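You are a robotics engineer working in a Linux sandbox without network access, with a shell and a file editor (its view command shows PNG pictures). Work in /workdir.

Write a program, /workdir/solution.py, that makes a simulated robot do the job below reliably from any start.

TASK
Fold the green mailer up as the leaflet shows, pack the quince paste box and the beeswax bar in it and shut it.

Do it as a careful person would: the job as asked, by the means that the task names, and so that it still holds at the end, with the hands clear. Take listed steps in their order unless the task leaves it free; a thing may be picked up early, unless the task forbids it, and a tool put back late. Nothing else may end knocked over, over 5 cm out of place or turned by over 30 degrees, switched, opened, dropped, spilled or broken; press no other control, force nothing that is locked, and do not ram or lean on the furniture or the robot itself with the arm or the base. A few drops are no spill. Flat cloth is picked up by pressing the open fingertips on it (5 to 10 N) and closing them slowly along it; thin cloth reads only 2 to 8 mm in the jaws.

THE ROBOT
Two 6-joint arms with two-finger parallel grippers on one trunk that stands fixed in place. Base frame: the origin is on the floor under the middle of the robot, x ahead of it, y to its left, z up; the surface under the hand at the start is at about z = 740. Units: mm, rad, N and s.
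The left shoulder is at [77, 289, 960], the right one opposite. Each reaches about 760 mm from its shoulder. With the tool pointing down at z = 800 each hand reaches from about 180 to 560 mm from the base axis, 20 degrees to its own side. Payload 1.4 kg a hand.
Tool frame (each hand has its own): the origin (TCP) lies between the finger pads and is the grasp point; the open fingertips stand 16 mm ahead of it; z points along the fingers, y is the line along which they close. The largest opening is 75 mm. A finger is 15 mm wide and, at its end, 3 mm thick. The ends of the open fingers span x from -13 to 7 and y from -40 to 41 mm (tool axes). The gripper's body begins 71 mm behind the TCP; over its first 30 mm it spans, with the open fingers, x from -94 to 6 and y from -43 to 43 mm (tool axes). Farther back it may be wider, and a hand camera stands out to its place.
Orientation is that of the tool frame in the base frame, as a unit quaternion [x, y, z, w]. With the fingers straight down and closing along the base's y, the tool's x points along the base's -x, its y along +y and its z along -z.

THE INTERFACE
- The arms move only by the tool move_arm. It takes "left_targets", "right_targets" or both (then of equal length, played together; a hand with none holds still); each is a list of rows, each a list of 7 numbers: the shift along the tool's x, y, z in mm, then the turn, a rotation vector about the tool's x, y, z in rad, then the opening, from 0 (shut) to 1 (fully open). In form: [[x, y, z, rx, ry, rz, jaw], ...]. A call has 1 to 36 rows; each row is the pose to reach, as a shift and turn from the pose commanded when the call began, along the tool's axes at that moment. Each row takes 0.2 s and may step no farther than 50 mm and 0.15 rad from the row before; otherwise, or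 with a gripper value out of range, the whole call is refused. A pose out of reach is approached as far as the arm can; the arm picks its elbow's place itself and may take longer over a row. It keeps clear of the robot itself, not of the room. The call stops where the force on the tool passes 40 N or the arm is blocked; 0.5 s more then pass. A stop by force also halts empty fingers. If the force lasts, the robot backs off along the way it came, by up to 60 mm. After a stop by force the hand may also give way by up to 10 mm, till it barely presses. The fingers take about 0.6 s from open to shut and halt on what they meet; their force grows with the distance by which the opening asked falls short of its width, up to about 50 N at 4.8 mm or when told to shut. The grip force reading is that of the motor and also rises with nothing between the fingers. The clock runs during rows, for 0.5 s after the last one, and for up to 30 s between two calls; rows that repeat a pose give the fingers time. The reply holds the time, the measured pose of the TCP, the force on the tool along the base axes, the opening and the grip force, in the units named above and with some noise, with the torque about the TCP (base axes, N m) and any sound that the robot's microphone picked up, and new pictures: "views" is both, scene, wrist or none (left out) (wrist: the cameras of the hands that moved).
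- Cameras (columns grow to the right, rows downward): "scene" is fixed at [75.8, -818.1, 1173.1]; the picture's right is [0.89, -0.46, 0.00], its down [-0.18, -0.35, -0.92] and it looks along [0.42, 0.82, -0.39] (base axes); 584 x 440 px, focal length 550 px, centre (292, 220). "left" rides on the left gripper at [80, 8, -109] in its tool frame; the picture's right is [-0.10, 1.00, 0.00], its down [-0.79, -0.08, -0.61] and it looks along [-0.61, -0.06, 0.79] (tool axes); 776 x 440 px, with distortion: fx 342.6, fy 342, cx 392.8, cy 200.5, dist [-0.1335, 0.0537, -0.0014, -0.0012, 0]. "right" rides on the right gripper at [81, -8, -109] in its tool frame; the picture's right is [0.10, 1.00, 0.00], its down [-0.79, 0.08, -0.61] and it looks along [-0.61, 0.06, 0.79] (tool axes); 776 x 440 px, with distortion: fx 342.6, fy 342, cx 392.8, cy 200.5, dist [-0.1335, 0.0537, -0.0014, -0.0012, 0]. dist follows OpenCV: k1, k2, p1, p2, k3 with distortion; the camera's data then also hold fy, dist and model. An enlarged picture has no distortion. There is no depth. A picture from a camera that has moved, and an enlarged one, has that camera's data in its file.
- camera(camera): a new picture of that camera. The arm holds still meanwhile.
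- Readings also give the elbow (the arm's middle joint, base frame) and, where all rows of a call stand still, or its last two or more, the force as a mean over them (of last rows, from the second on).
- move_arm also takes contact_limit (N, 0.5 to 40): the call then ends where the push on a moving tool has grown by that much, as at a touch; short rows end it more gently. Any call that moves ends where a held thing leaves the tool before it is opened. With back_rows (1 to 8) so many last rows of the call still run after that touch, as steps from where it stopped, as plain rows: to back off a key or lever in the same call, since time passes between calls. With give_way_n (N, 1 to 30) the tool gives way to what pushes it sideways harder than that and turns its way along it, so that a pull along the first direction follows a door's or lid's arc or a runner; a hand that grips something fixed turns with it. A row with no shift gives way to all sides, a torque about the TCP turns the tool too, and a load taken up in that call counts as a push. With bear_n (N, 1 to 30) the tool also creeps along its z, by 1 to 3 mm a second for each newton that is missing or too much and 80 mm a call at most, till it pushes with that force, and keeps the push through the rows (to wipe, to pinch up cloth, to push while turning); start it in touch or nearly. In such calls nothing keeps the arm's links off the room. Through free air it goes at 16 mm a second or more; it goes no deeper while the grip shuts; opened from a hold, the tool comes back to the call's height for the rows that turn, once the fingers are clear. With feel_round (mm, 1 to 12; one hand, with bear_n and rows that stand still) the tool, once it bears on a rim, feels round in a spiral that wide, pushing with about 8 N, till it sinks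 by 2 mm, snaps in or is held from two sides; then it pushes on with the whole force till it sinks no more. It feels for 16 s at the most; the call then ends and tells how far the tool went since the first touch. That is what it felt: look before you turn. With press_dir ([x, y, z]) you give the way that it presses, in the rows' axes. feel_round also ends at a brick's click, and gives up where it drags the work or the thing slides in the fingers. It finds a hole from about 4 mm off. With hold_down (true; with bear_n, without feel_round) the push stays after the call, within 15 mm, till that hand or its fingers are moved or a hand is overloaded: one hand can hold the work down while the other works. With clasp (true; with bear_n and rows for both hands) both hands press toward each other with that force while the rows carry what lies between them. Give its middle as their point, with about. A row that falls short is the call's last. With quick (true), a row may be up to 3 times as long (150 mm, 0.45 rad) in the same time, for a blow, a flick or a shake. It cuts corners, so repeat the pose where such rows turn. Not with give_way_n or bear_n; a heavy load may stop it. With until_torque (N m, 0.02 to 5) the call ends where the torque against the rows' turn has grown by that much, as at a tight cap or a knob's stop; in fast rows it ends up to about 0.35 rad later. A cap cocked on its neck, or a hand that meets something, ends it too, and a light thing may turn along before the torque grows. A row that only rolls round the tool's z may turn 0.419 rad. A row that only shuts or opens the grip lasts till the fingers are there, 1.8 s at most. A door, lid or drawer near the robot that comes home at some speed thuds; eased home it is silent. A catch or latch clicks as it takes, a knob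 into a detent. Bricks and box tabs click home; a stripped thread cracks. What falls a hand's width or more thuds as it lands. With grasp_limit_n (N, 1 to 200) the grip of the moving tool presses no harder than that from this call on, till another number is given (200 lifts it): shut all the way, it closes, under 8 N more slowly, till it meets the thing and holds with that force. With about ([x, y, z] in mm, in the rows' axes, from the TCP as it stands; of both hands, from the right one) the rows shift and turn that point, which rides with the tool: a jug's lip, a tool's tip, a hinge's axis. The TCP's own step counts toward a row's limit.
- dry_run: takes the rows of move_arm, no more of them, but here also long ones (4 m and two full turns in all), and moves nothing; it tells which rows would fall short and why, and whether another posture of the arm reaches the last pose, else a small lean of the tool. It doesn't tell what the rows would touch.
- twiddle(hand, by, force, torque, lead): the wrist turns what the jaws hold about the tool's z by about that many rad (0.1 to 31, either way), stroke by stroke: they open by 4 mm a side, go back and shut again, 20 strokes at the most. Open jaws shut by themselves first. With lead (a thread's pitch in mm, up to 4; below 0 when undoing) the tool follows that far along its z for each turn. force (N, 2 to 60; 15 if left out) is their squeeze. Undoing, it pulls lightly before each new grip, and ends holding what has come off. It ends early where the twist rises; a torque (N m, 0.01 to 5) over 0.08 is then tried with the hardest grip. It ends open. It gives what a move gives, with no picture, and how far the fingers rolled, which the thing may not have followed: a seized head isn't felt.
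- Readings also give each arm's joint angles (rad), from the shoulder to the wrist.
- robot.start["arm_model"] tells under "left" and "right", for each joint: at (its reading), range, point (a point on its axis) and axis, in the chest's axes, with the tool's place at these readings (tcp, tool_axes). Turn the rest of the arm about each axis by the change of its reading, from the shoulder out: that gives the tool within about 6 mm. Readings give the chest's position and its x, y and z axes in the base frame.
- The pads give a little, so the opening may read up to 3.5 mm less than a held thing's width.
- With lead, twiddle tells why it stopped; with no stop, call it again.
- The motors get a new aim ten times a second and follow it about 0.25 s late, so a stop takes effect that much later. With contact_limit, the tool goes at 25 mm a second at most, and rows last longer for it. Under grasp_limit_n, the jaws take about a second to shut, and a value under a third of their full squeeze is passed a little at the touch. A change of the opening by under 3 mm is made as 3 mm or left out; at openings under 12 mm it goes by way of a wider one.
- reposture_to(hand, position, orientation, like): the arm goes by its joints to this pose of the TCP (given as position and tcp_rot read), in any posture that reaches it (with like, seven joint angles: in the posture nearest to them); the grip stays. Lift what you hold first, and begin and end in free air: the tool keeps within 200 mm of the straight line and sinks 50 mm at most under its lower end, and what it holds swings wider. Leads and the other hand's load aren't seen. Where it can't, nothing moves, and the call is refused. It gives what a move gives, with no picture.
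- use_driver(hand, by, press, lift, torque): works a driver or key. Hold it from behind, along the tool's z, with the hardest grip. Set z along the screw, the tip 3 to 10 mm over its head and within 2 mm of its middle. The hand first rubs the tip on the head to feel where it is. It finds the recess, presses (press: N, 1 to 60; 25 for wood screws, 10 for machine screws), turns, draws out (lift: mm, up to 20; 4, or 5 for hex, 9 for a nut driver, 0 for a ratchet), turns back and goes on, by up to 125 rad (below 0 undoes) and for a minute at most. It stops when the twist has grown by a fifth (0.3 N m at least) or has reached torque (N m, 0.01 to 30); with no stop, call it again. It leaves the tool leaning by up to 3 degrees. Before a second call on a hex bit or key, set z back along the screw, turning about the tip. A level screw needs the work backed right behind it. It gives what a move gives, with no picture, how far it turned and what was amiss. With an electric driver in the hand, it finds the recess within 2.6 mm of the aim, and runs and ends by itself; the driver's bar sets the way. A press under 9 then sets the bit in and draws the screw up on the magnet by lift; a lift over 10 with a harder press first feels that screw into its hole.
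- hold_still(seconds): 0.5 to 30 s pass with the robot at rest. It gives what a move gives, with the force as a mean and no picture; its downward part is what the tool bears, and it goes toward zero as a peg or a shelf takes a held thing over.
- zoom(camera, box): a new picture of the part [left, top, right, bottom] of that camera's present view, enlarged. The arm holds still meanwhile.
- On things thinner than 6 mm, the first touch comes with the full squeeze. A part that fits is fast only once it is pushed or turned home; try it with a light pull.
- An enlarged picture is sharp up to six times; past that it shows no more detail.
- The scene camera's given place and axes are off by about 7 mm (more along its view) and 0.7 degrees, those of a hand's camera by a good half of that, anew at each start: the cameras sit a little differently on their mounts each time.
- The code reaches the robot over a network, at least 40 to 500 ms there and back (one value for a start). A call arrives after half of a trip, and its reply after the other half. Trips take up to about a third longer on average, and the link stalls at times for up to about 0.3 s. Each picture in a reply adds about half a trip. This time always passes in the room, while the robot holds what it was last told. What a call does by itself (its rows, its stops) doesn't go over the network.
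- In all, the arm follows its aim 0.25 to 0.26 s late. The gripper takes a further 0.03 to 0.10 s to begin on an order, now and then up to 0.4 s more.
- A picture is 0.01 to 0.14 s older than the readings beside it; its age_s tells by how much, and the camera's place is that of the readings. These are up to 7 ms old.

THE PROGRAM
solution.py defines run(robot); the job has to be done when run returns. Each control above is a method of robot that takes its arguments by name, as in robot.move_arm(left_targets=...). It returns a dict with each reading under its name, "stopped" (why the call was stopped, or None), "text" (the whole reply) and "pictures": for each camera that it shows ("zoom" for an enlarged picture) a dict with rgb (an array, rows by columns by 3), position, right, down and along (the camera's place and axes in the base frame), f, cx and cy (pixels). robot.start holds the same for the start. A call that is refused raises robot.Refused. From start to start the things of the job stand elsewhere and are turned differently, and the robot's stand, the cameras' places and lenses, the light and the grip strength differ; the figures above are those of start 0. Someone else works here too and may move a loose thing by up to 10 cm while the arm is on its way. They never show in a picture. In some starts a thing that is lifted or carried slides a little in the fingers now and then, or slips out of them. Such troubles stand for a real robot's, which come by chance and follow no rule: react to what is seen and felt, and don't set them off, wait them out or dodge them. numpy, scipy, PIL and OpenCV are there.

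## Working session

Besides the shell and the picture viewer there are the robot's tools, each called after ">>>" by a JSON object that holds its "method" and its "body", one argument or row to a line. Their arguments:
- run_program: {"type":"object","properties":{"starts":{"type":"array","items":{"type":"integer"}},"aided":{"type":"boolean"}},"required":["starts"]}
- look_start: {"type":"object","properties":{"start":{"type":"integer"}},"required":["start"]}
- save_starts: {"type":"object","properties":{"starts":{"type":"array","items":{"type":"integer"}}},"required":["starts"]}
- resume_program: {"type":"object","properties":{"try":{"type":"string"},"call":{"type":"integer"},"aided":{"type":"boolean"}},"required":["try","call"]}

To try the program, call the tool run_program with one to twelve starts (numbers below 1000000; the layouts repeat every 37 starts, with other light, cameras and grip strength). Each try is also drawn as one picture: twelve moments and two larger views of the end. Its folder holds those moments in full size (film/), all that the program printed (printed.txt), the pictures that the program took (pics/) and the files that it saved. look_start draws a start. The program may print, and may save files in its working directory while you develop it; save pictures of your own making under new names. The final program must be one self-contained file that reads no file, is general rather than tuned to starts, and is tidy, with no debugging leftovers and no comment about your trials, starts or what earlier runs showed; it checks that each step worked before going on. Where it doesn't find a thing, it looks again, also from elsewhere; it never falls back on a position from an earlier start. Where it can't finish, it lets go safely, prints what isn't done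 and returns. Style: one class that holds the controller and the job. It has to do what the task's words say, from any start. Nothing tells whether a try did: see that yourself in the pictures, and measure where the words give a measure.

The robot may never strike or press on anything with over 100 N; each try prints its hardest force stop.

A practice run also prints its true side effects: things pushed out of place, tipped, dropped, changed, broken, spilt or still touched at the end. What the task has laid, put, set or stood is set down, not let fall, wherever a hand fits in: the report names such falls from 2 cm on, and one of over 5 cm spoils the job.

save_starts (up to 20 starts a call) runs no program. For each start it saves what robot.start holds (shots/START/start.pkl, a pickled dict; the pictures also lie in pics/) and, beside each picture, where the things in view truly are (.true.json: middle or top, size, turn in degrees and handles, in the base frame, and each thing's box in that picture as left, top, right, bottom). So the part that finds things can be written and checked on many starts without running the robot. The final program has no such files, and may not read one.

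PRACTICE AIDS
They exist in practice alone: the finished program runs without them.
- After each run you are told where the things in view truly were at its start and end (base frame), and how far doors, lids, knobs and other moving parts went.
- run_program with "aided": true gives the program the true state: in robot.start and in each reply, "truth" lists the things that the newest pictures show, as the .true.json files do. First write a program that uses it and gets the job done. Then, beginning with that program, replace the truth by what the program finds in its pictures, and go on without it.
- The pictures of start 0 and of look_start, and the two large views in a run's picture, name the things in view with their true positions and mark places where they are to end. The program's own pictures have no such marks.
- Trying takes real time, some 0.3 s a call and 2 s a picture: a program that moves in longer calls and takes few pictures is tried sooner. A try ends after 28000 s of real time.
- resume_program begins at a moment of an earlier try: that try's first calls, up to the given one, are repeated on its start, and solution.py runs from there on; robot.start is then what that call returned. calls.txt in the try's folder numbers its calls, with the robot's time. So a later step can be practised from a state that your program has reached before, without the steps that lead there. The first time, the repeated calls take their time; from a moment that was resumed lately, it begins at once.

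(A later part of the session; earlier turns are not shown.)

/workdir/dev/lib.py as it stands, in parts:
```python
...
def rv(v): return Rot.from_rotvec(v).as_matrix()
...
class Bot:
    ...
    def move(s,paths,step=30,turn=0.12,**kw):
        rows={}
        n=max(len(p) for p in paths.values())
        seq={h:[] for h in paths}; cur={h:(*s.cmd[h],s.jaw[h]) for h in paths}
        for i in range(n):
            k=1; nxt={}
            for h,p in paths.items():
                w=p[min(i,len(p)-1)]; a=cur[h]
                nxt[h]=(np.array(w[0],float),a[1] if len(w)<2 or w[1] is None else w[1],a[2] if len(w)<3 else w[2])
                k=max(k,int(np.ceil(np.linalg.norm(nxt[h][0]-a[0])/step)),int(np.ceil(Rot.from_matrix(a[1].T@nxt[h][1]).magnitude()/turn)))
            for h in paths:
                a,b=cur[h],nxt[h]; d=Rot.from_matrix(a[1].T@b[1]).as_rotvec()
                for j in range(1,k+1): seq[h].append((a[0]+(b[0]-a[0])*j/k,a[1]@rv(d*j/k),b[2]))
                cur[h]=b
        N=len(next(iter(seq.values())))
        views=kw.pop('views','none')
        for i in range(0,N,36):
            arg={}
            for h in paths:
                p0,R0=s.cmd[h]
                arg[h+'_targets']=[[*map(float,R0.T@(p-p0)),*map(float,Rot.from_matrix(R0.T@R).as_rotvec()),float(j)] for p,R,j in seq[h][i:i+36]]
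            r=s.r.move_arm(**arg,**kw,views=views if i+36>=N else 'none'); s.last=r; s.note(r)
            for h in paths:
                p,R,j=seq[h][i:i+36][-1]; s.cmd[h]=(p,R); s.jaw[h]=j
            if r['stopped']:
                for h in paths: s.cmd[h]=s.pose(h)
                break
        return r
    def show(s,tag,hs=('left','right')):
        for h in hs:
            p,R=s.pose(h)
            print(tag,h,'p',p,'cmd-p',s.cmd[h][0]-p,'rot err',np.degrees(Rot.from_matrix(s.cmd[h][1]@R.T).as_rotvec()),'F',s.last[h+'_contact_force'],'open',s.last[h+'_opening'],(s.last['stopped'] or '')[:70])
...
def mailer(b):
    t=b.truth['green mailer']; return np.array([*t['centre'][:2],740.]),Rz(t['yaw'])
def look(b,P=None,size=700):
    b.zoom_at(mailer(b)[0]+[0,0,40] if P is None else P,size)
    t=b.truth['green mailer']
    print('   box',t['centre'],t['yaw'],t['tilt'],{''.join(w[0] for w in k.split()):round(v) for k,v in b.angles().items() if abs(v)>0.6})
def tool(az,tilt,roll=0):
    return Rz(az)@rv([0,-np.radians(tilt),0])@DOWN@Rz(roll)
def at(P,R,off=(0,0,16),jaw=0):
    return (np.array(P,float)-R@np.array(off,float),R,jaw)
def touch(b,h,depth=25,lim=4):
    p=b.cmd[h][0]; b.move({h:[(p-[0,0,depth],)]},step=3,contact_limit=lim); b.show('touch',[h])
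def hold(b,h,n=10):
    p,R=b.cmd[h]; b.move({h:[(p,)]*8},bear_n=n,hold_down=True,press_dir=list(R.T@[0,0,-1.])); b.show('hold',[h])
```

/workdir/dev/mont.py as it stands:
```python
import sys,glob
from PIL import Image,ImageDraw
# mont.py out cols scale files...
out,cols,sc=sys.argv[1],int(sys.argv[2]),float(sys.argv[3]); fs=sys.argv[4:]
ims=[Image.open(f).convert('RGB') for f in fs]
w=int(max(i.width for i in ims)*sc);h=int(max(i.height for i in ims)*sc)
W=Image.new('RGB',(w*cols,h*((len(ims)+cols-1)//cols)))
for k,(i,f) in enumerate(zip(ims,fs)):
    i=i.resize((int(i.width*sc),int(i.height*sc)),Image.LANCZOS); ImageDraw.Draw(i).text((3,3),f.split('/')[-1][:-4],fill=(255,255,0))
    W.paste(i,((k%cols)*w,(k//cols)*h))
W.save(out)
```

>>> {"method": "run_program", "body": {
  "starts": [4],
  "aided": true
}}

```text
start 4: the program ran to its end; ended at 45 s after 29 calls; force stops 0; side effects: farm box is still touched; picture: runs/005_start4/film.png
truly, at the start (base frame, mm): green mailer middle [395.0, -9.0, 741.0], turned -99.0 degrees; quince paste box middle [544.0, 204.0, 749.0], turned 60.0 degrees; green mailer inside top [399.0, -9.0, 743.0], turned -99.0 degrees; beeswax bar middle [527.0, -245.0, 749.0], turned 70.0 degrees; green mailer right inner wall middle [364.0, -208.0, 741.0], turned to 0.0 degrees (shut 90.0, open 0.0); green mailer left inner wall middle [427.0, 191.0, 741.0], turned to 0.0 degrees (shut 90.0, open 0.0); green mailer right wall top middle [369.0, -174.0, 741.0], turned to 0.0 degrees (shut 90.0, open 0.0); green mailer left wall top middle [421.0, 156.0, 741.0], turned to 0.0 degrees (shut 90.0, open 0.0); green mailer right outer wall middle [375.0, -138.0, 741.0], turned to -0.0 degrees (shut 90.0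, open 0.0); green mailer right front ear middle [287.0, -114.0, 741.0], turned to -0.0 degrees (shut 90.0, open 0.0); green mailer left front ear middle [325.0, 125.0, 741.0], turned to -0.0 degrees (shut 90.0, open 0.0)
truly, at the end (base frame, mm): green mailer middle [396.0, -9.0, 741.0], turned -99.0 degrees; quince paste box middle [544.0, 204.0, 749.0], turned 60.0 degrees; green mailer inside top [400.0, -10.0, 743.0], turned -99.0 degrees; beeswax bar middle [527.0, -245.0, 749.0], turned 70.0 degrees; green mailer left outer wall middle [416.0, 120.0, 741.0], turned to 0.0 degrees (shut 90.0, open 0.0); green mailer left back ear middle [504.0, 96.0, 742.0], turned to 0.0 degrees (shut 90.0, open 0.0); green mailer back wall middle [486.0, -24.0, 741.0], turned to 0.0 degrees (shut 90.0, open 0.0); green mailer left wall top middle [422.0, 156.0, 742.0], turned to -0.0 degrees (shut 90.0, open 0.0); green mailer right front ear middle [288.0, -115.0, 742.0], turned to -0.0 degrees (shut 90.0, open 0.0); green mailer left front ear middle [326.0, 125.0, 742.0], turned to 0.0 degrees (shut 90.0, open 0.0); green mailer front wall middle [306.0, 5.0, 742.0], turned to 0.0 degrees (shut 90.0, open 0.0); green mailer left inner wall middle [427.0, 190.0, 742.0], turned to -0.0 degrees (shut 90.0, open 0.0); green mailer right outer wall middle [375.0, -139.0, 741.0], turned to 0.0 degrees (shut 90.0, open 0.0); green mailer left lid wing middle [593.0, 72.0, 741.0], turned to 0.0 degrees (shut 90.0, open 0.0); green mailer lid middle [575.0, -38.0, 742.0], turned to -0.0 degrees (shut 90.0, open 0.0); green mailer right wall top middle [370.0, -174.0, 742.0], turned to -0.0 degrees (shut 90.0, open 0.0)
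truly, parts that move: green mailer right inner wall turns from 90 (shut) to 0 (open) degrees: 0 at the start, 0 to 0 on the way, -0 at the end; green mailer left inner wall turns from 90 (shut) to 0 (open) degrees: 0 at the start, 0 to 0 on the way, -0 at the end; green mailer right wall top turns from 90 (shut) to 0 (open) degrees: 0 at the start, 0 to 0 on the way, -0 at the end; green mailer left wall top turns from 90 (shut) to 0 (open) degrees: 0 at the start, 0 to 0 on the way, -0 at the end; green mailer right outer wall turns from 90 (shut) to 0 (open) degrees: -0 at the start, -0 to -0 on the way, 0 at the end; green mailer right front ear turns from 90 (shut) to 0 (open) degrees: -0 at the start, -0 to -0 on the way, -0 at the end; green mailer left front ear turns from 90 (shut) to 0 (open) degrees: -0 at the start, -0 to -0 on the way, 0 at the end; green mailer left outer wall turns from 90 (shut) to 0 (open) degrees: -0 at the start, -0 to -0 on the way, 0 at the end
touch left p [420.1  51.3 803.4] cmd-p [  2.8  -2.7 -51. ] rot err [-0.3 -0.2 -0.2] F [-1.7, -0.2, 1.2] open 0.0 
hold left p [420.1  51.6 763.8] cmd-p [  2.8  -3.  -11.4] rot err [-0.3 -0.2 -0.2] F [-0.2, -0.5, 1.6] open 0.0 
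touch right p [235.4 -43.8 807.6] cmd-p [  1.6  -0.9 -62.6] rot err [-0.3 -0.2  0.3] F [0.5, -0.2, 1.6] open 0.0 
   box [395.0, -9.0, 741.0] -99.0 0 {}
in right p [247.1 -47.1 807. ] cmd-p [  1.7   0.5 -62. ] rot err [-0.2 -0.1  0.3] F [-1.0, -2.0, 0.4] open 0.0 
   box [395.0, -9.0, 741.0] -99.0 0 {}
in right p [256.7 -47.9 807.3] cmd-p [  0.    0.  -62.3] rot err [-0.2  0.   0.3] F [-2.2, -3.2, 1.2] open 0.0 
   box [395.0, -9.0, 741.0] -99.0 0 {}
in right p [264.6 -49.7 807.9] cmd-p [  0.    0.6 -62.9] rot err [-0.   0.2  0.2] F [-0.8, -2.0, 0.2] open 0.0 
   box [395.0, -9.0, 741.0] -99.0 0 {}
up right p [264.9 -50.  810.5] cmd-p [  0.7   0.7 -60.5] rot err [-0.   0.2  0.2] F [-1.6, -0.4, -1.4] open 0.0 
   box [395.0, -9.0, 741.0] -99.0 0 {}
up right p [266.1 -48.9 819. ] cmd-p [  0.5  -0.5 -62. ] rot err [-0.2  0.2  0.3] F [0.6, 1.1, -1.5] open 0.0 
   box [395.0, -9.0, 741.0] -99.0 0 {}
up right p [271.4 -50.2 828. ] cmd-p [  1.2  -0.2 -61. ] rot err [-0.   0.4  0.3] F [-0.9, 0.3, -1.9] open 0.0 
   box [395.0, -9.0, 741.0] -99.0 0 {}
up right p [286.3 -54.  837.1] cmd-p [  0.1   1.5 -62.1] rot err [-0.   0.4  0.3] F [0.1, -1.0, -1.4] open 0.0 
   box [395.0, -9.0, 741.0] -99.0 0 {}
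up right p [302.3 -55.1 843. ] cmd-p [ -1.1   0.2 -63. ] rot err [-0.3  0.5  0.3] F [-2.4, -2.3, 0.9] open 0.0 
   box [396.0, -9.0, 741.0] -99.0 0 {}
up right p [315.2 -56.7 845.5] cmd-p [  0.8  -0.5 -62.5] rot err [-0.3  0.5  0.3] F [-1.6, -2.0, 0.7] open 0.0 
   box [396.0, -9.0, 741.0] -99.0 0 {}
up right p [315.3 -56.7 845.5] cmd-p [ 15.5  -2.9 -62.5] rot err [-0.3  0.5  0.3] F [-2.1, -1.7, -0.2] open 0.0 
   box [396.0, -9.0, 741.0] -99.0 0 {}
up right p [280.4 -49.7 843.1] cmd-p [ 15.9  -4.4 -60.1] rot err [-0.2 -0.4 -0.3] F [1.3, 1.9, -0.5] open 0.0 
   box [396.0, -9.0, 741.0] -99.0 0 {}
up right p [249.7 -45.3 843.5] cmd-p [ 16.9  -4.1 -60.5] rot err [-0.4 -0.4 -0.3] F [0.5, 2.3, -0.4] open 0.0 
   box [396.0, -9.0, 741.0] -99.0 0 {}
```

```bash
cd /workdir; cat > dev/last.sh <<'E'
#!/bin/bash
# usage: last.sh [cols] [scale] [glob]
d=$(ls -d /workdir/runs/* | sort -V | tail -1); echo $d
python3 /workdir/dev/mont.py /workdir/pics/m.png ${1:-4} ${2:-0.7} $(ls $d/pics/${3:-*zoom.png} | tail -${4:-16})
E
chmod +x dev/last.sh; dev/last.sh; cat runs/005*/printed.txt
```

```text
/workdir/runs/005_start4
touch left p [420.1  51.3 803.4] cmd-p [  2.8  -2.7 -51. ] rot err [-0.3 -0.2 -0.2] F [-1.7, -0.2, 1.2] open 0.0 
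hold left p [420.1  51.6 763.8] cmd-p [  2.8  -3.  -11.4] rot err [-0.3 -0.2 -0.2] F [-0.2, -0.5, 1.6] open 0.0 
touch right p [235.4 -43.8 807.6] cmd-p [  1.6  -0.9 -62.6] rot err [-0.3 -0.2  0.3] F [0.5, -0.2, 1.6] open 0.0 
   box [395.0, -9.0, 741.0] -99.0 0 {}
in right p [247.1 -47.1 807. ] cmd-p [  1.7   0.5 -62. ] rot err [-0.2 -0.1  0.3] F [-1.0, -2.0, 0.4] open 0.0 
   box [395.0, -9.0, 741.0] -99.0 0 {}
in right p [256.7 -47.9 807.3] cmd-p [  0.    0.  -62.3] rot err [-0.2  0.   0.3] F [-2.2, -3.2, 1.2] open 0.0 
   box [395.0, -9.0, 741.0] -99.0 0 {}
in right p [264.6 -49.7 807.9] cmd-p [  0.    0.6 -62.9] rot err [-0.   0.2  0.2] F [-0.8, -2.0, 0.2] open 0.0 
   box [395.0, -9.0, 741.0] -99.0 0 {}
up right p [264.9 -50.  810.5] cmd-p [  0.7   0.7 -60.5] rot err [-0.   0.2  0.2] F [-1.6, -0.4, -1.4] open 0.0 
   box [395.0, -9.0, 741.0] -99.0 0 {}
up right p [266.1 -48.9 819. ] cmd-p [  0.5  -0.5 -62. ] rot err [-0.2  0.2  0.3] F [0.6, 1.1, -1.5] open 0.0 
   box [395.0, -9.0, 741.0] -99.0 0 {}
up right p [271.4 -50.2 828. ] cmd-p [  1.2  -0.2 -61. ] rot err [-0.   0.4  0.3] F [-0.9, 0.3, -1.9] open 0.0 
   box [395.0, -9.0, 741.0] -99.0 0 {}
up right p [286.3 -54.  837.1] cmd-p [  0.1   1.5 -62.1] rot err [-0.   0.4  0.3] F [0.1, -1.0, -1.4] open 0.0 
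   box [395.0, -9.0, 741.0] -99.0 0 {}
up right p [302.3 -55.1 843. ] cmd-p [ -1.1   0.2 -63. ] rot err [-0.3  0.5  0.3] F [-2.4, -2.3, 0.9] open 0.0 
   box [396.0, -9.0, 741.0] -99.0 0 {}
up right p [315.2 -56.7 845.5] cmd-p [  0.8  -0.5 -62.5] rot err [-0.3  0.5  0.3] F [-1.6, -2.0, 0.7] open 0.0 
   box [396.0, -9.0, 741.0] -99.0 0 {}
up right p [315.3 -56.7 845.5] cmd-p [ 15.5  -2.9 -62.5] rot err [-0.3  0.5  0.3] F [-2.1, -1.7, -0.2] open 0.0 
   box [396.0, -9.0, 741.0] -99.0 0 {}
up right p [280.4 -49.7 843.1] cmd-p [ 15.9  -4.4 -60.1] rot err [-0.2 -0.4 -0.3] F [1.3, 1.9, -0.5] open 0.0 
   box [396.0, -9.0, 741.0] -99.0 0 {}
up right p [249.7 -45.3 843.5] cmd-p [ 16.9  -4.1 -60.5] rot err [-0.4 -0.4 -0.3] F [0.5, 2.3, -0.4] open 0.0 
   box [396.0, -9.0, 741.0] -99.0 0 {}
```

View /workdir/pics/m.png

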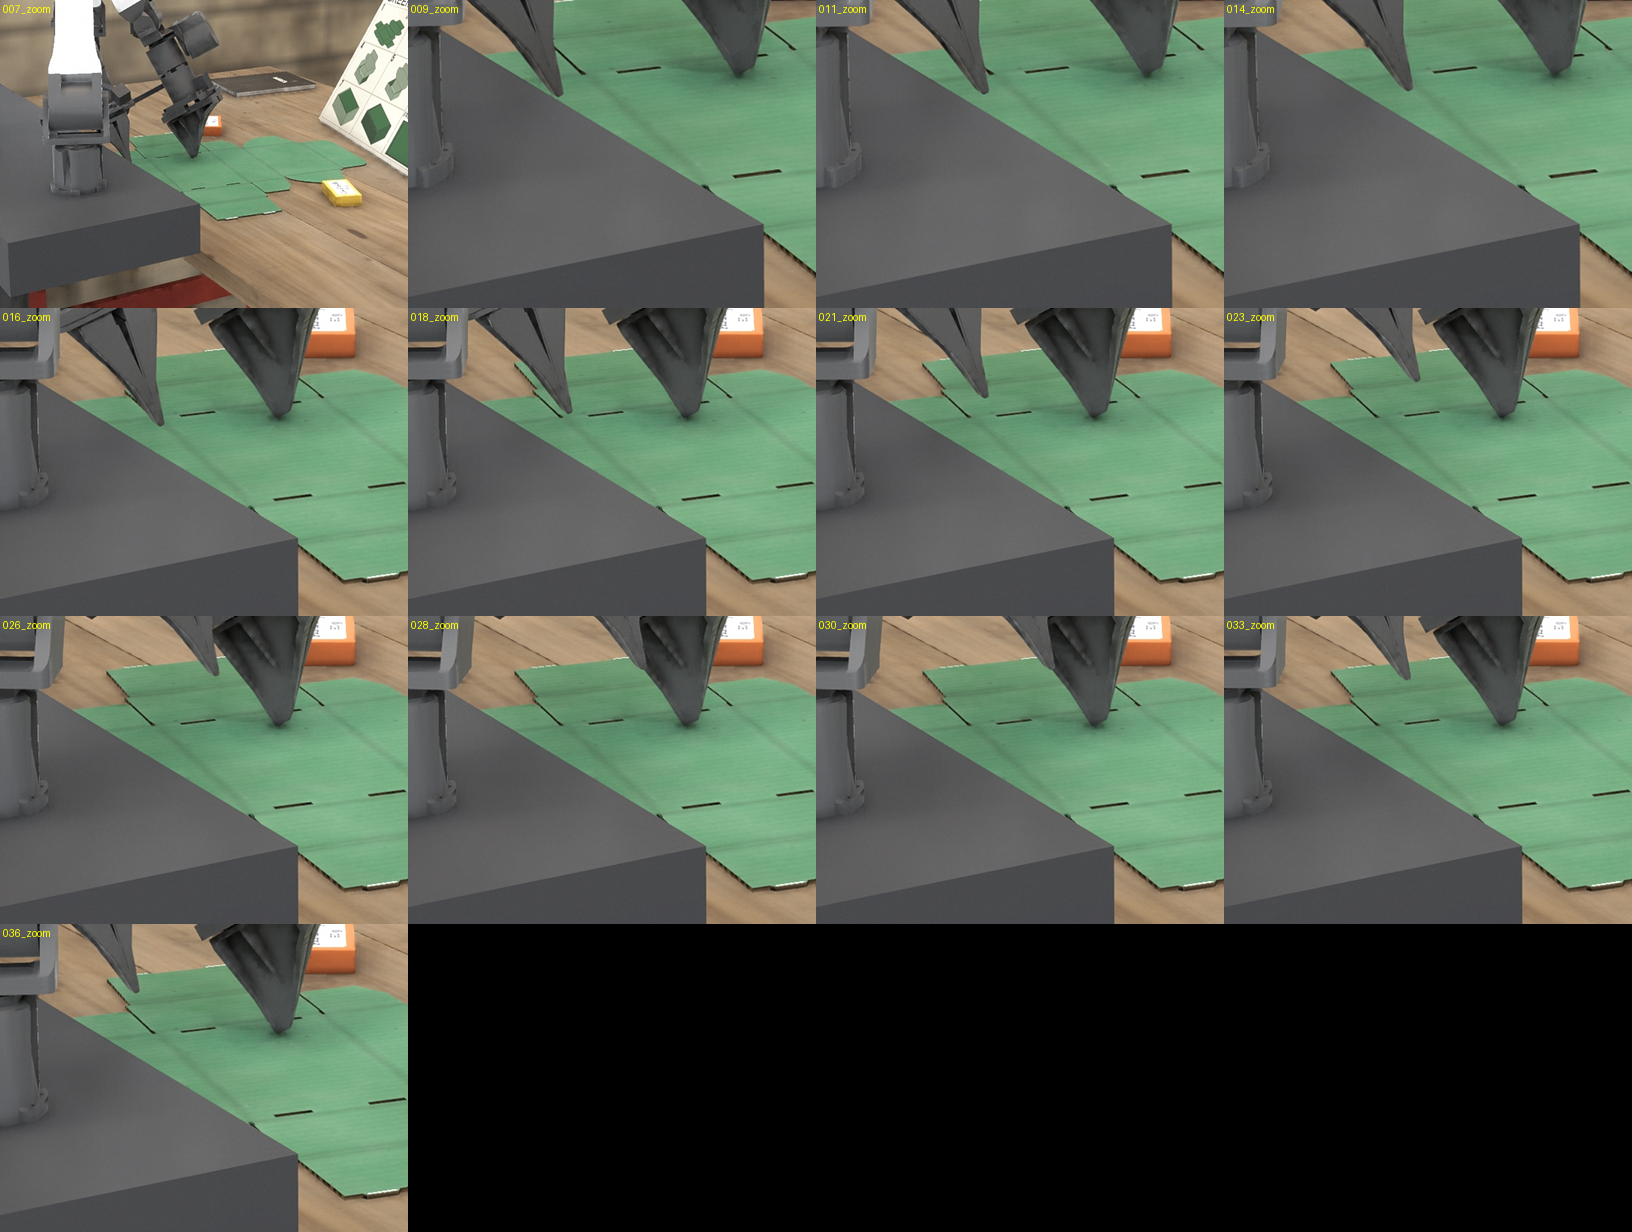

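```bash
cd /workdir; python3 - <<'E'
s=open('dev/lib.py').read()
s=s.replace("""            for h in paths:
                p,R,j=seq""","""            ex=[l for l in r['text'].split('\\n') if not l.startswith(('left_','right_','time','chest','left joints allow','right joints allow')) and 'changed by as much' not in l]
            if ex: print('  !!',ex)
            for h in paths:
                p,R,j=seq""")
open('dev/lib.py','w').write(s)
E
cat > solution.py <<'E'
import sys,os
sys.path.insert(0,'/workdir/dev')
from lib import *
def run(robot):
    b=Bot(robot)
    c,M=mailer(b); W=lambda *p:c+M@np.array(p,float)
    RL=tool(-50,30)
    RR=M@rv([np.radians(20),0,0])@tool(180,0)
    b.move({'left':[at(W(-60,20,150),RL),at(W(-60,20,20),RL,(7,0,16))],'right':[at(W(60,-145,150),RR),at(W(60,-145,15),RR)]})
    b.show('a');look(b)
    robot.camera(camera='left');robot.camera(camera='right')
E
```

```text
(no output)
```

>>> {"method": "run_program", "body": {
  "starts": [4],
  "aided": true
}}

```text
start 4: the program ran to its end; ended at 7 s after 4 calls; force stops 0; side effects: none; picture: runs/006_start4/film.png
truly, at the start (base frame, mm): green mailer middle [395.0, -9.0, 741.0], turned -99.0 degrees; quince paste box middle [544.0, 204.0, 749.0], turned 60.0 degrees; green mailer inside top [399.0, -9.0, 743.0], turned -99.0 degrees; beeswax bar middle [527.0, -245.0, 749.0], turned 70.0 degrees; green mailer right inner wall middle [364.0, -208.0, 741.0], turned to 0.0 degrees (shut 90.0, open 0.0); green mailer left inner wall middle [427.0, 191.0, 741.0], turned to 0.0 degrees (shut 90.0, open 0.0); green mailer right wall top middle [369.0, -174.0, 741.0], turned to 0.0 degrees (shut 90.0, open 0.0); green mailer left wall top middle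 [421.0, 156.0, 741.0], turned to 0.0 degrees (shut 90.0, open 0.0); green mailer right outer wall middle [375.0, -138.0, 741.0], turned to -0.0 degrees (shut 90.0, open 0.0); green mailer right front ear middle [287.0, -114.0, 741.0], turned to -0.0 degrees (shut 90.0, open 0.0); green mailer left front ear middle [325.0, 125.0, 741.0], turned to -0.0 degrees (shut 90.0, open 0.0)
truly, at the end (base frame, mm): green mailer middle [395.0, -9.0, 741.0], turned -99.0 degrees; quince paste box middle [544.0, 204.0, 749.0], turned 60.0 degrees; green mailer inside top [399.0, -9.0, 743.0], turned -99.0 degrees; beeswax bar middle [527.0, -245.0, 749.0], turned 70.0 degrees; green mailer left outer wall middle [416.0, 121.0, 741.0], turned to -0.0 degrees (shut 90.0, open 0.0); green mailer right front ear middle [287.0, -114.0, 741.0], turned to -0.0 degrees (shut 90.0, open 0.0); green mailer front wall middle [305.0, 5.0, 741.0], turned to 0.0 degrees (shut 90.0, open 0.0); green mailer left back ear middle [503.0, 97.0, 741.0], turned to 0.0 degrees (shut 90.0, open 0.0); green mailer back wall middle [486.0, -23.0, 741.0], turned to -0.0 degrees (shut 90.0, open 0.0); green mailer left wall top middle [421.0, 156.0, 741.0], turned to 0.0 degrees (shut 90.0, open 0.0); green mailer left front ear middle [325.0, 125.0, 741.0], turned to -0.0 degrees (shut 90.0, open 0.0); green mailer left inner wall middle [427.0, 191.0, 741.0], turned to 0.0 degrees (shut 90.0, open 0.0); green mailer right outer wall middle [375.0, -138.0, 741.0], turned to -0.0 degrees (shut 90.0, open 0.0); green mailer right wall top middle [369.0, -174.0, 741.0], turned to 0.0 degrees (shut 90.0, open 0.0); green mailer left lid wing middle [592.0, 73.0, 741.0], turned to 0.0 degrees (shut 90.0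, open 0.0); green mailer lid middle [574.0, -37.0, 741.0], turned to -0.0 degrees (shut 90.0, open 0.0)
truly, parts that move: green mailer right inner wall turns from 90 (shut) to 0 (open) degrees: 0 at the start, 0 to 0 on the way, 0 at the end; green mailer left inner wall turns from 90 (shut) to 0 (open) degrees: 0 at the start, 0 to 0 on the way, 0 at the end; green mailer right wall top turns from 90 (shut) to 0 (open) degrees: 0 at the start, 0 to 0 on the way, 0 at the end; green mailer left wall top turns from 90 (shut) to 0 (open) degrees: 0 at the start, 0 to 0 on the way, 0 at the end; green mailer right outer wall turns from 90 (shut) to 0 (open) degrees: -0 at the start, -0 to -0 on the way, -0 at the end; green mailer right front ear turns from 90 (shut) to 0 (open) degrees: -0 at the start, -0 to -0 on the way, -0 at the end; green mailer left front ear turns from 90 (shut) to 0 (open) degrees: -0 at the start, -0 to -0 on the way, -0 at the end; green mailer left outer wall turns from 90 (shut) to 0 (open) degrees: -0 at the start, -0 to -0 on the way, -0 at the end
  !! ["right hand out of reach, approached as far as the arm can: row 19 (row 19: the arm would meet the robot's body; short by 8.0 mm and 0.0 rad)"]
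a left p [420.2  48.3 826.8] cmd-p [  2.7   0.3 -49.4] rot err [ 0.1 -0.2  0.2] F [-0.4, 0.7, 2.2] open 0.0 
a right p [236.4 -44.1 834.2] cmd-p [  0.6  -0.6 -64.2] rot err [-0.3 -0.2  0.3] F [-0.6, -1.2, 1.2] open 0.0 
   box [395.0, -9.0, 741.0] -99.0 0 {}
```

```bash
cd /workdir; dev/last.sh 3 0.7 '00[1-9]*.png'
```

```text
/workdir/runs/006_start4
```

View /workdir/pics/m.png

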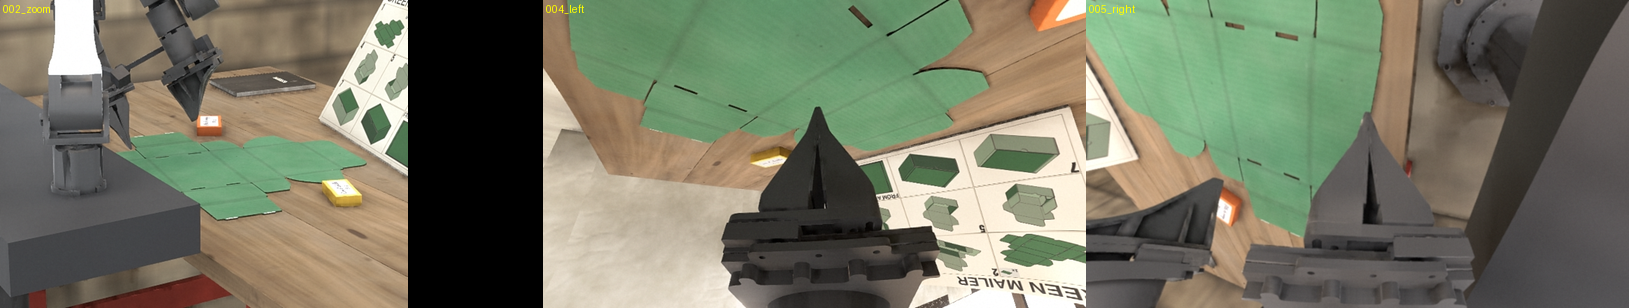

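```bash
cd /workdir; sed -i "s/            if r\['stopped'\]:/            if r['stopped'] or 'out of reach' in r['text']:/" dev/lib.py
cat > solution.py <<'E'
import sys,os
sys.path.insert(0,'/workdir/dev')
from lib import *
def run(robot):
    b=Bot(robot)
    c,M=mailer(b); W=lambda *p:c+M@np.array(p,float)
    RL=tool(-50,30)
    RR=M@rv([np.radians(20),0,0])@tool(180,0)
    b.move({'left':[at(W(-70,20,150),RL),at(W(-70,20,20),RL,(7,0,16))],'right':[at(W(60,-140,150),RR),at(W(60,-140,15),RR)]})
    touch(b,'left'); hold(b,'left',12)
    touch(b,'right')
    look(b)
    p=b.cmd['right'][0]; U=M[:,1]; Z=np.array([0,0,1.])
    for k in (12,20,26):
        b.move({'right':[(p+U*k,)]},step=3); b.show('in',['right']); look(b,W(60,-110,20),200)
    for k,z in ((27,5),(28,12),(34,22),(50,30),(65,35),(80,38),(95,38),(60,38),(30,38)):
        b.move({'right':[(p+U*k+Z*z,)]},step=3); b.show('up',['right']); look(b,W(60,-90,30),250)
E
```

```text
(no output)
```

>>> {"method": "run_program", "body": {
  "starts": [5],
  "aided": true
}}

```text
start 5: the program ran to its end; ended at 38 s after 29 calls; force stops 1, the hardest at 42 N; side effects: farm box is still touched; picture: runs/007_start5/film.png
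truly, at the start (base frame, mm): green mailer middle [440.0, -136.0, 741.0], turned -93.0 degrees; quince paste box middle [580.0, 202.0, 749.0], turned -148.0 degrees; green mailer inside top [444.0, -136.0, 743.0], turned -93.0 degrees; beeswax bar middle [573.0, -419.0, 749.0], turned 103.0 degrees; green mailer right inner wall middle [429.0, -338.0, 741.0], turned to 0.0 degrees (shut 90.0, open 0.0); green mailer right wall top middle [431.0, -303.0, 741.0], turned to 0.0 degrees (shut 90.0, open 0.0); green mailer right front ear middle [343.0, -252.0, 741.0], turned to -0.0 degrees (shut 90.0, open 0.0); green mailer right outer wall middle [433.0, -267.0, 741.0], turned to -0.0 degrees (shut 90.0, open 0.0); green mailer left inner wall middle [451.0, 66.0, 741.0], turned to 0.0 degrees (shut 90.0, open 0.0)
truly, at the end (base frame, mm): green mailer middle [445.0, -138.0, 741.0], turned -92.0 degrees; quince paste box middle [580.0, 202.0, 749.0], turned -148.0 degrees; green mailer inside top [449.0, -138.0, 743.0], turned -92.0 degrees; beeswax bar middle [573.0, -419.0, 749.0], turned 103.0 degrees; green mailer left outer wall middle [448.0, -7.0, 741.0], turned to 0.0 degrees (shut 90.0, open 0.0); green mailer front wall middle [354.0, -135.0, 742.0], turned to 0.0 degrees (shut 90.0, open 0.0); green mailer right front ear middle [351.0, -256.0, 742.0], turned to 0.0 degrees (shut 90.0, open 0.0); green mailer left back ear middle [538.0, -19.0, 742.0], turned to 0.0 degrees (shut 90.0, open 0.0); green mailer left wall top middle [449.0, 29.0, 742.0], turned to -0.0 degrees (shut 90.0, open 0.0); green mailer back wall middle [536.0, -140.0, 741.0], turned to 0.0 degrees (shut 90.0, open 0.0); green mailer left front ear middle [358.0, -14.0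, 742.0], turned to 0.0 degrees (shut 90.0, open 0.0); green mailer left inner wall middle [450.0, 65.0, 742.0], turned to -0.0 degrees (shut 90.0, open 0.0); green mailer right outer wall middle [441.0, -268.0, 742.0], turned to 0.0 degrees (shut 90.0, open 0.0); green mailer right wall top middle [440.0, -304.0, 742.0], turned to -0.0 degrees (shut 90.0, open 0.0); green mailer left lid wing middle [630.0, -32.0, 742.0], turned to 0.0 degrees (shut 90.0, open 0.0); green mailer lid middle [626.0, -143.0, 742.0], turned to -0.0 degrees (shut 90.0, open 0.0)
truly, parts that move: green mailer right inner wall turns from 90 (shut) to 0 (open) degrees: 0 at the start, 0 to 0 on the way, -0 at the end; green mailer right wall top turns from 90 (shut) to 0 (open) degrees: 0 at the start, 0 to 0 on the way, -0 at the end; green mailer right front ear turns from 90 (shut) to 0 (open) degrees: -0 at the start, -0 to -0 on the way, 0 at the end; green mailer right outer wall turns from 90 (shut) to 0 (open) degrees: -0 at the start, -0 to -0 on the way, 0 at the end; green mailer left inner wall turns from 90 (shut) to 0 (open) degrees: 0 at the start, 0 to 0 on the way, -0 at the end; green mailer left outer wall turns from 90 (shut) to 0 (open) degrees: -0 at the start, -0 to -0 on the way, 0 at the end; green mailer front wall turns from 90 (shut) to 0 (open) degrees: 0 at the start, 0 to 0 on the way, 0 at the end; green mailer left back ear turns from 90 (shut) to 0 (open) degrees: 0 at the start, 0 to 0 on the way, 0 at the end
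 741.0] -93.0 0 {}
in right p [ 292.9 -190.9  753.2] cmd-p [10.6  0.3  0.5] rot err [-0.2 -2.5  0.2] F [-11.3, 3.0, 16.8] open 0.0 
   box [440.0, -136.0, 741.0] -93.0 0 {}
in right p [ 293.6 -191.7  752.9] cmd-p [17.9  0.7  0.8] rot err [ 0.2 -4.3  0.3] F [-17.5, 6.3, 31.0] open 0.0 
   box [440.0, -136.0, 741.0] -93.0 0 {}
  !! ['stops so far: 1, the hardest at 42 N', 'stopped in row 3 (right hand): the force on the tool passed its limit at 42 N (the readings are from after the stop); the commanded pose is now the measured one']
in right p [ 294.  -190.8  754. ] cmd-p [0. 0. 0.] rot err [0. 0. 0.] F [-3.6, 2.1, 11.8] open 0.0 stopped in row 3 (right hand): the force on the tool passed its limit 
   box [440.0, -136.0, 741.0] -93.0 0 {}
  !! ['stops so far: 1, the hardest at 42 N']
up right p [ 312.8 -192.9  757.7] cmd-p [5.7 1.5 1. ] rot err [ 0.1 -1.1  0.3] F [-2.7, -0.4, 2.2] open 0.0 
   box [445.0, -137.0, 742.0] -92.0 0 {}
  !! ['stops so far: 1, the hardest at 42 N']
up right p [ 318.1 -192.6  762.2] cmd-p [1.4 1.1 3.5] rot err [-0.2 -0.2  0.1] F [0.4, 0.1, -2.3] open 0.0 
   box [445.0, -137.0, 741.0] -92.0 0 {}
  !! ['stops so far: 1, the hardest at 42 N']
up right p [ 324.5 -191.8  772.3] cmd-p [1.  0.  3.4] rot err [-0.1 -0.2  0.2] F [-0.5, 0.5, -1.4] open 0.0 
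   box [445.0, -137.0, 741.0] -92.0 0 {}
  !! ['stops so far: 1, the hardest at 42 N']
up right p [ 342.1 -193.   782. ] cmd-p [-0.7  0.4  1.7] rot err [0.1 0.3 0.3] F [-2.7, 0.3, -0.3] open 0.0 
   box [445.0, -137.0, 741.0] -92.0 0 {}
  !! ['stops so far: 1, the hardest at 42 N']
up right p [ 356.1 -195.7  786.6] cmd-p [0.3 2.3 2.1] rot err [0.3 0.3 0.3] F [-2.6, -0.6, 1.4] open 0.0 
   box [445.0, -137.0, 741.0] -92.0 0 {}
  !! ['stops so far: 1, the hardest at 42 N']
up right p [ 371.3 -195.3  789.9] cmd-p [0.1 1.1 1.8] rot err [0.3 0.3 0.3] F [-2.6, -1.4, 0.8] open 0.0 
   box [445.0, -137.0, 741.0] -92.0 0 {}
  !! ['stops so far: 1, the hardest at 42 N']
up right p [ 385.8 -196.6  790.3] cmd-p [0.6 1.6 1.4] rot err [0.2 0.2 0.3] F [-2.3, -0.7, 0.2] open 0.0 
   box [445.0, -138.0, 741.0] -92.0 0 {}
  !! ['stops so far: 1, the hardest at 42 N']
up right p [ 350.6 -194.5  789.9] cmd-p [0.8 1.4 1.8] rot err [ 0.2 -0.5 -0.2] F [2.2, 1.2, -1.3] open 0.0 
   box [445.0, -138.0, 741.0] -92.0 0 {}
  !! ['stops so far: 1, the hardest at 42 N']
up right p [ 319.7 -193.1  788.9] cmd-p [1.8 1.5 2.8] rot err [ 0.2 -0.5 -0.2] F [2.1, 1.4, -0.7] open 0.0 
   box [445.0, -138.0, 741.0] -92.0 0 {}
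```

```bash
cd /workdir; dev/last.sh 5 0.55
```

```text
/workdir/runs/007_start5
```

View /workdir/pics/m.png

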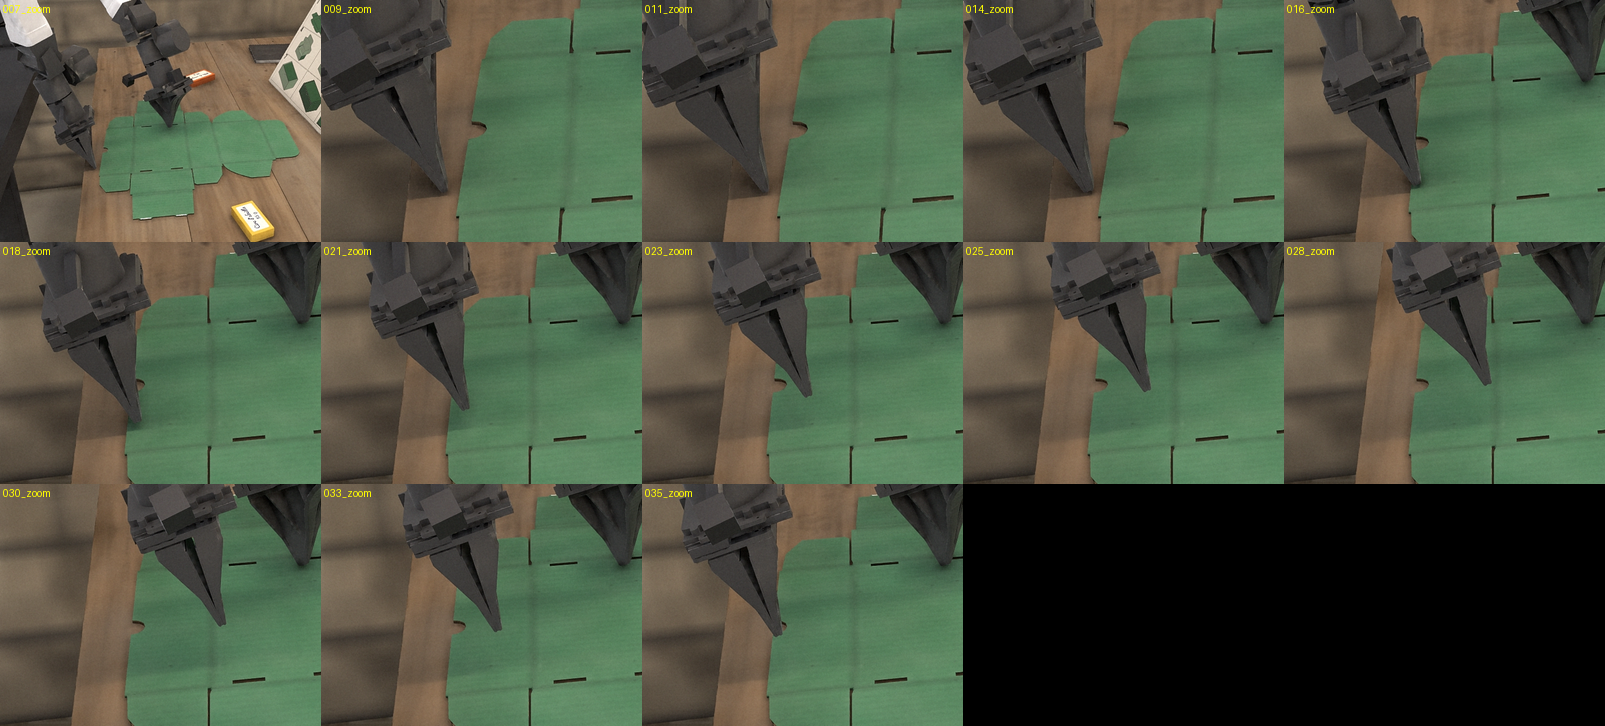

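```bash
cd /workdir; sed -i "s/'left joints allow','right joints allow')/'left joints allow','right joints allow','stops so far')/" dev/lib.py
cat > solution.py <<'E'
import sys,os
sys.path.insert(0,'/workdir/dev')
from lib import *
def run(robot):
    b=Bot(robot)
    c,M=mailer(b); W=lambda *p:c+M@np.array(p,float)
    RL=tool(-50,30)
    RR=M@rv([np.radians(10),0,0])@tool(180,0)
    sg=-np.sign(RR[:,1]@M[:,1]); off=(0,sg*37.5,16)
    b.move({'left':[at(W(-80,20,150),RL),at(W(-80,20,20),RL,(7,0,16))],'right':[at(W(60,-130,150),RR,off,1),at(W(60,-130,15),RR,off,1)]})
    touch(b,'left'); hold(b,'left',12)
    touch(b,'right',lim=3)
    look(b,W(60,-110,20),200)
    p=b.cmd['right'][0]; U=M[:,1]; Z=np.array([0,0,1.])
    b.move({'right':[(p+U*14,)]},step=2,bear_n=1,press_dir=list(RR.T@-Z)); b.show('in',['right']); look(b,W(60,-110,20),200)
    for k,z in ((15,5),(16,12),(22,22),(40,30),(55,35),(70,38),(85,38),(50,38),(20,38)):
        b.move({'right':[(p+U*k+Z*z,)]},step=3); b.show('up',['right']); look(b,W(60,-90,30),250)
E
```

```text
(no output)
```

>>> {"method": "run_program", "body": {
  "starts": [5],
  "aided": true
}}

```text
start 5: the program ran to its end; ended at 32 s after 25 calls; force stops 0; side effects: farm box is still touched; picture: runs/008_start5/film.png
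truly, at the start (base frame, mm): green mailer middle [440.0, -136.0, 741.0], turned -93.0 degrees; quince paste box middle [580.0, 202.0, 749.0], turned -148.0 degrees; green mailer inside top [444.0, -136.0, 743.0], turned -93.0 degrees; beeswax bar middle [573.0, -419.0, 749.0], turned 103.0 degrees; green mailer right inner wall middle [429.0, -338.0, 741.0], turned to 0.0 degrees (shut 90.0, open 0.0); green mailer right wall top middle [431.0, -303.0, 741.0], turned to 0.0 degrees (shut 90.0, open 0.0); green mailer right front ear middle [343.0, -252.0, 741.0], turned to -0.0 degrees (shut 90.0, open 0.0); green mailer right outer wall middle [433.0, -267.0, 741.0], turned to -0.0 degrees (shut 90.0, open 0.0); green mailer left inner wall middle [451.0, 66.0, 741.0], turned to 0.0 degrees (shut 90.0, open 0.0)
truly, at the end (base frame, mm): green mailer middle [442.0, -137.0, 741.0], turned -93.0 degrees; quince paste box middle [580.0, 202.0, 749.0], turned -148.0 degrees; green mailer inside top [446.0, -137.0, 743.0], turned -93.0 degrees; beeswax bar middle [573.0, -419.0, 749.0], turned 103.0 degrees; green mailer left outer wall middle [448.0, -6.0, 741.0], turned to 0.0 degrees (shut 90.0, open 0.0); green mailer left back ear middle [538.0, -21.0, 742.0], turned to 0.0 degrees (shut 90.0, open 0.0); green mailer left wall top middle [450.0, 29.0, 742.0], turned to -0.0 degrees (shut 90.0, open 0.0); green mailer front wall middle [351.0, -133.0, 742.0], turned to 0.0 degrees (shut 90.0, open 0.0); green mailer right front ear middle [346.0, -254.0, 742.0], turned to 0.0 degrees (shut 90.0, open 0.0); green mailer left inner wall middle [452.0, 65.0, 742.0], turned to -0.0 degrees (shut 90.0, open 0.0); green mailer right outer wall middle [435.0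, -268.0, 742.0], turned to -0.0 degrees (shut 90.0, open 0.0); green mailer left front ear middle [358.0, -12.0, 742.0], turned to 0.0 degrees (shut 90.0, open 0.0); green mailer back wall middle [533.0, -142.0, 741.0], turned to 0.0 degrees (shut 90.0, open 0.0); green mailer right wall top middle [433.0, -304.0, 742.0], turned to -0.0 degrees (shut 90.0, open 0.0); green mailer left lid wing middle [629.0, -35.0, 742.0], turned to 0.0 degrees (shut 90.0, open 0.0); green mailer right inner wall middle [432.0, -339.0, 742.0], turned to -0.0 degrees (shut 90.0, open 0.0)
truly, parts that move: green mailer right inner wall turns from 90 (shut) to 0 (open) degrees: 0 at the start, 0 to 0 on the way, -0 at the end; green mailer right wall top turns from 90 (shut) to 0 (open) degrees: 0 at the start, 0 to 0 on the way, -0 at the end; green mailer right front ear turns from 90 (shut) to 0 (open) degrees: -0 at the start, -0 to -0 on the way, 0 at the end; green mailer right outer wall turns from 90 (shut) to 0 (open) degrees: -0 at the start, -0 to -0 on the way, -0 at the end; green mailer left inner wall turns from 90 (shut) to 0 (open) degrees: 0 at the start, 0 to 0 on the way, -0 at the end; green mailer left outer wall turns from 90 (shut) to 0 (open) degrees: -0 at the start, -0 to -0 on the way, 0 at the end; green mailer front wall turns from 90 (shut) to 0 (open) degrees: 0 at the start, 0 to 0 on the way, 0 at the end; green mailer left back ear turns from 90 (shut) to 0 (open) degrees: 0 at the start, 0 to 0 on the way, 0 at the end
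touch left p [462.7 -54.6 775.8] cmd-p [0. 0. 0.] rot err [0. 0. 0.] F [2.9, -2.6, -1.1] open 0.0 stopped in row 3 (left hand): the force on the tool changed by as much
hold left p [463.4 -54.7 764. ] cmd-p [-0.7  0.1 11.8] rot err [-0.1 -0.1 -0. ] F [-6.4, 5.2, 14.9] open 0.0 
touch right p [ 341.6 -191.3  763.5] cmd-p [0. 0. 0.] rot err [0. 0. 0.] F [2.0, 1.3, 1.9] open 74.9 stopped in row 7 (right hand): the force on the tool changed by as muc
   box [440.0, -136.0, 741.0] -93.0 0 {}
in right p [ 346.4 -194.1  762.6] cmd-p [9.2 2.1 0.9] rot err [ 0.2 -1.9  0.3] F [-4.4, -1.4, 2.5] open 74.9 
   box [441.0, -137.0, 741.0] -93.0 0 {}
up right p [ 353.1 -192.6  766.3] cmd-p [3.5 0.5 2.2] rot err [ 0.1 -0.7  0.1] F [0.6, 0.8, -1.9] open 74.9 
   box [441.0, -137.0, 741.0] -93.0 0 {}
up right p [ 356.1 -190.9  773.7] cmd-p [ 1.5 -1.2  1.8] rot err [-0.2 -0.1 -0. ] F [-0.9, 0.1, -2.1] open 74.9 
   box [441.0, -137.0, 741.0] -93.0 0 {}
up right p [ 362.4 -190.7  784.2] cmd-p [ 1.2 -1.8  1.3] rot err [-0.3 -0.1  0.1] F [-0.1, 0.3, -1.6] open 74.9 
   box [442.0, -137.0, 741.0] -93.0 0 {}
up right p [ 381.5 -192.7  794.5] cmd-p [ 0.  -0.7 -1. ] rot err [-0.1  0.2  0.2] F [-2.4, -0.7, 1.3] open 74.9 
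   box [442.0, -137.0, 741.0] -93.0 0 {}
up right p [ 395.2 -194.5  798.5] cmd-p [1.3 0.3 0. ] rot err [0.1 0.4 0.2] F [-3.0, -1.1, 0.8] open 74.9 
   box [442.0, -137.0, 741.0] -93.0 0 {}
up right p [ 405.5 -196.4  801.5] cmd-p [6.  1.4 0. ] rot err [ 0.7 -1.3 -0.6] F [-6.1, -1.5, 1.4] open 74.6 
   box [442.0, -137.0, 741.0] -93.0 0 {}
  !! ['right hand out of reach, approached as far as the arm can: row 3 (row 3: the arm would meet the other arm; short by 4.0 mm and 0.0 rad)']
up right p [ 406.3 -197.3  801.1] cmd-p [0. 0. 0.] rot err [0. 0. 0.] F [-7.3, -1.5, 2.7] open 74.6 
   box [442.0, -137.0, 741.0] -93.0 0 {}
up right p [ 398.3 -191.6  799.9] cmd-p [-6.8 -2.3  1.6] rot err [-0.8  1.3  0.5] F [3.0, 0.3, -1.2] open 74.9 
   box [442.0, -137.0, 741.0] -93.0 0 {}
up right p [ 369.1 -189.7  799.2] cmd-p [-7.5 -2.6  2.3] rot err [-0.8  1.3  0.5] F [2.5, 1.5, -0.3] open 74.9 
   box [442.0, -137.0, 741.0] -93.0 0 {}
```

```bash
cd /workdir; dev/last.sh 4 0.6; head -8 runs/008*/printed.txt
```

```text
/workdir/runs/008_start5
touch left p [462.7 -54.6 775.8] cmd-p [0. 0. 0.] rot err [0. 0. 0.] F [2.9, -2.6, -1.1] open 0.0 stopped in row 3 (left hand): the force on the tool changed by as much
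hold left p [463.4 -54.7 764. ] cmd-p [-0.7  0.1 11.8] rot err [-0.1 -0.1 -0. ] F [-6.4, 5.2, 14.9] open 0.0 
touch right p [ 341.6 -191.3  763.5] cmd-p [0. 0. 0.] rot err [0. 0. 0.] F [2.0, 1.3, 1.9] open 74.9 stopped in row 7 (right hand): the force on the tool changed by as muc
   box [440.0, -136.0, 741.0] -93.0 0 {}
in right p [ 346.4 -194.1  762.6] cmd-p [9.2 2.1 0.9] rot err [ 0.2 -1.9  0.3] F [-4.4, -1.4, 2.5] open 74.9 
   box [441.0, -137.0, 741.0] -93.0 0 {}
up right p [ 353.1 -192.6  766.3] cmd-p [3.5 0.5 2.2] rot err [ 0.1 -0.7  0.1] F [0.6, 0.8, -1.9] open 74.9 
   box [441.0, -137.0, 741.0] -93.0 0 {}
```

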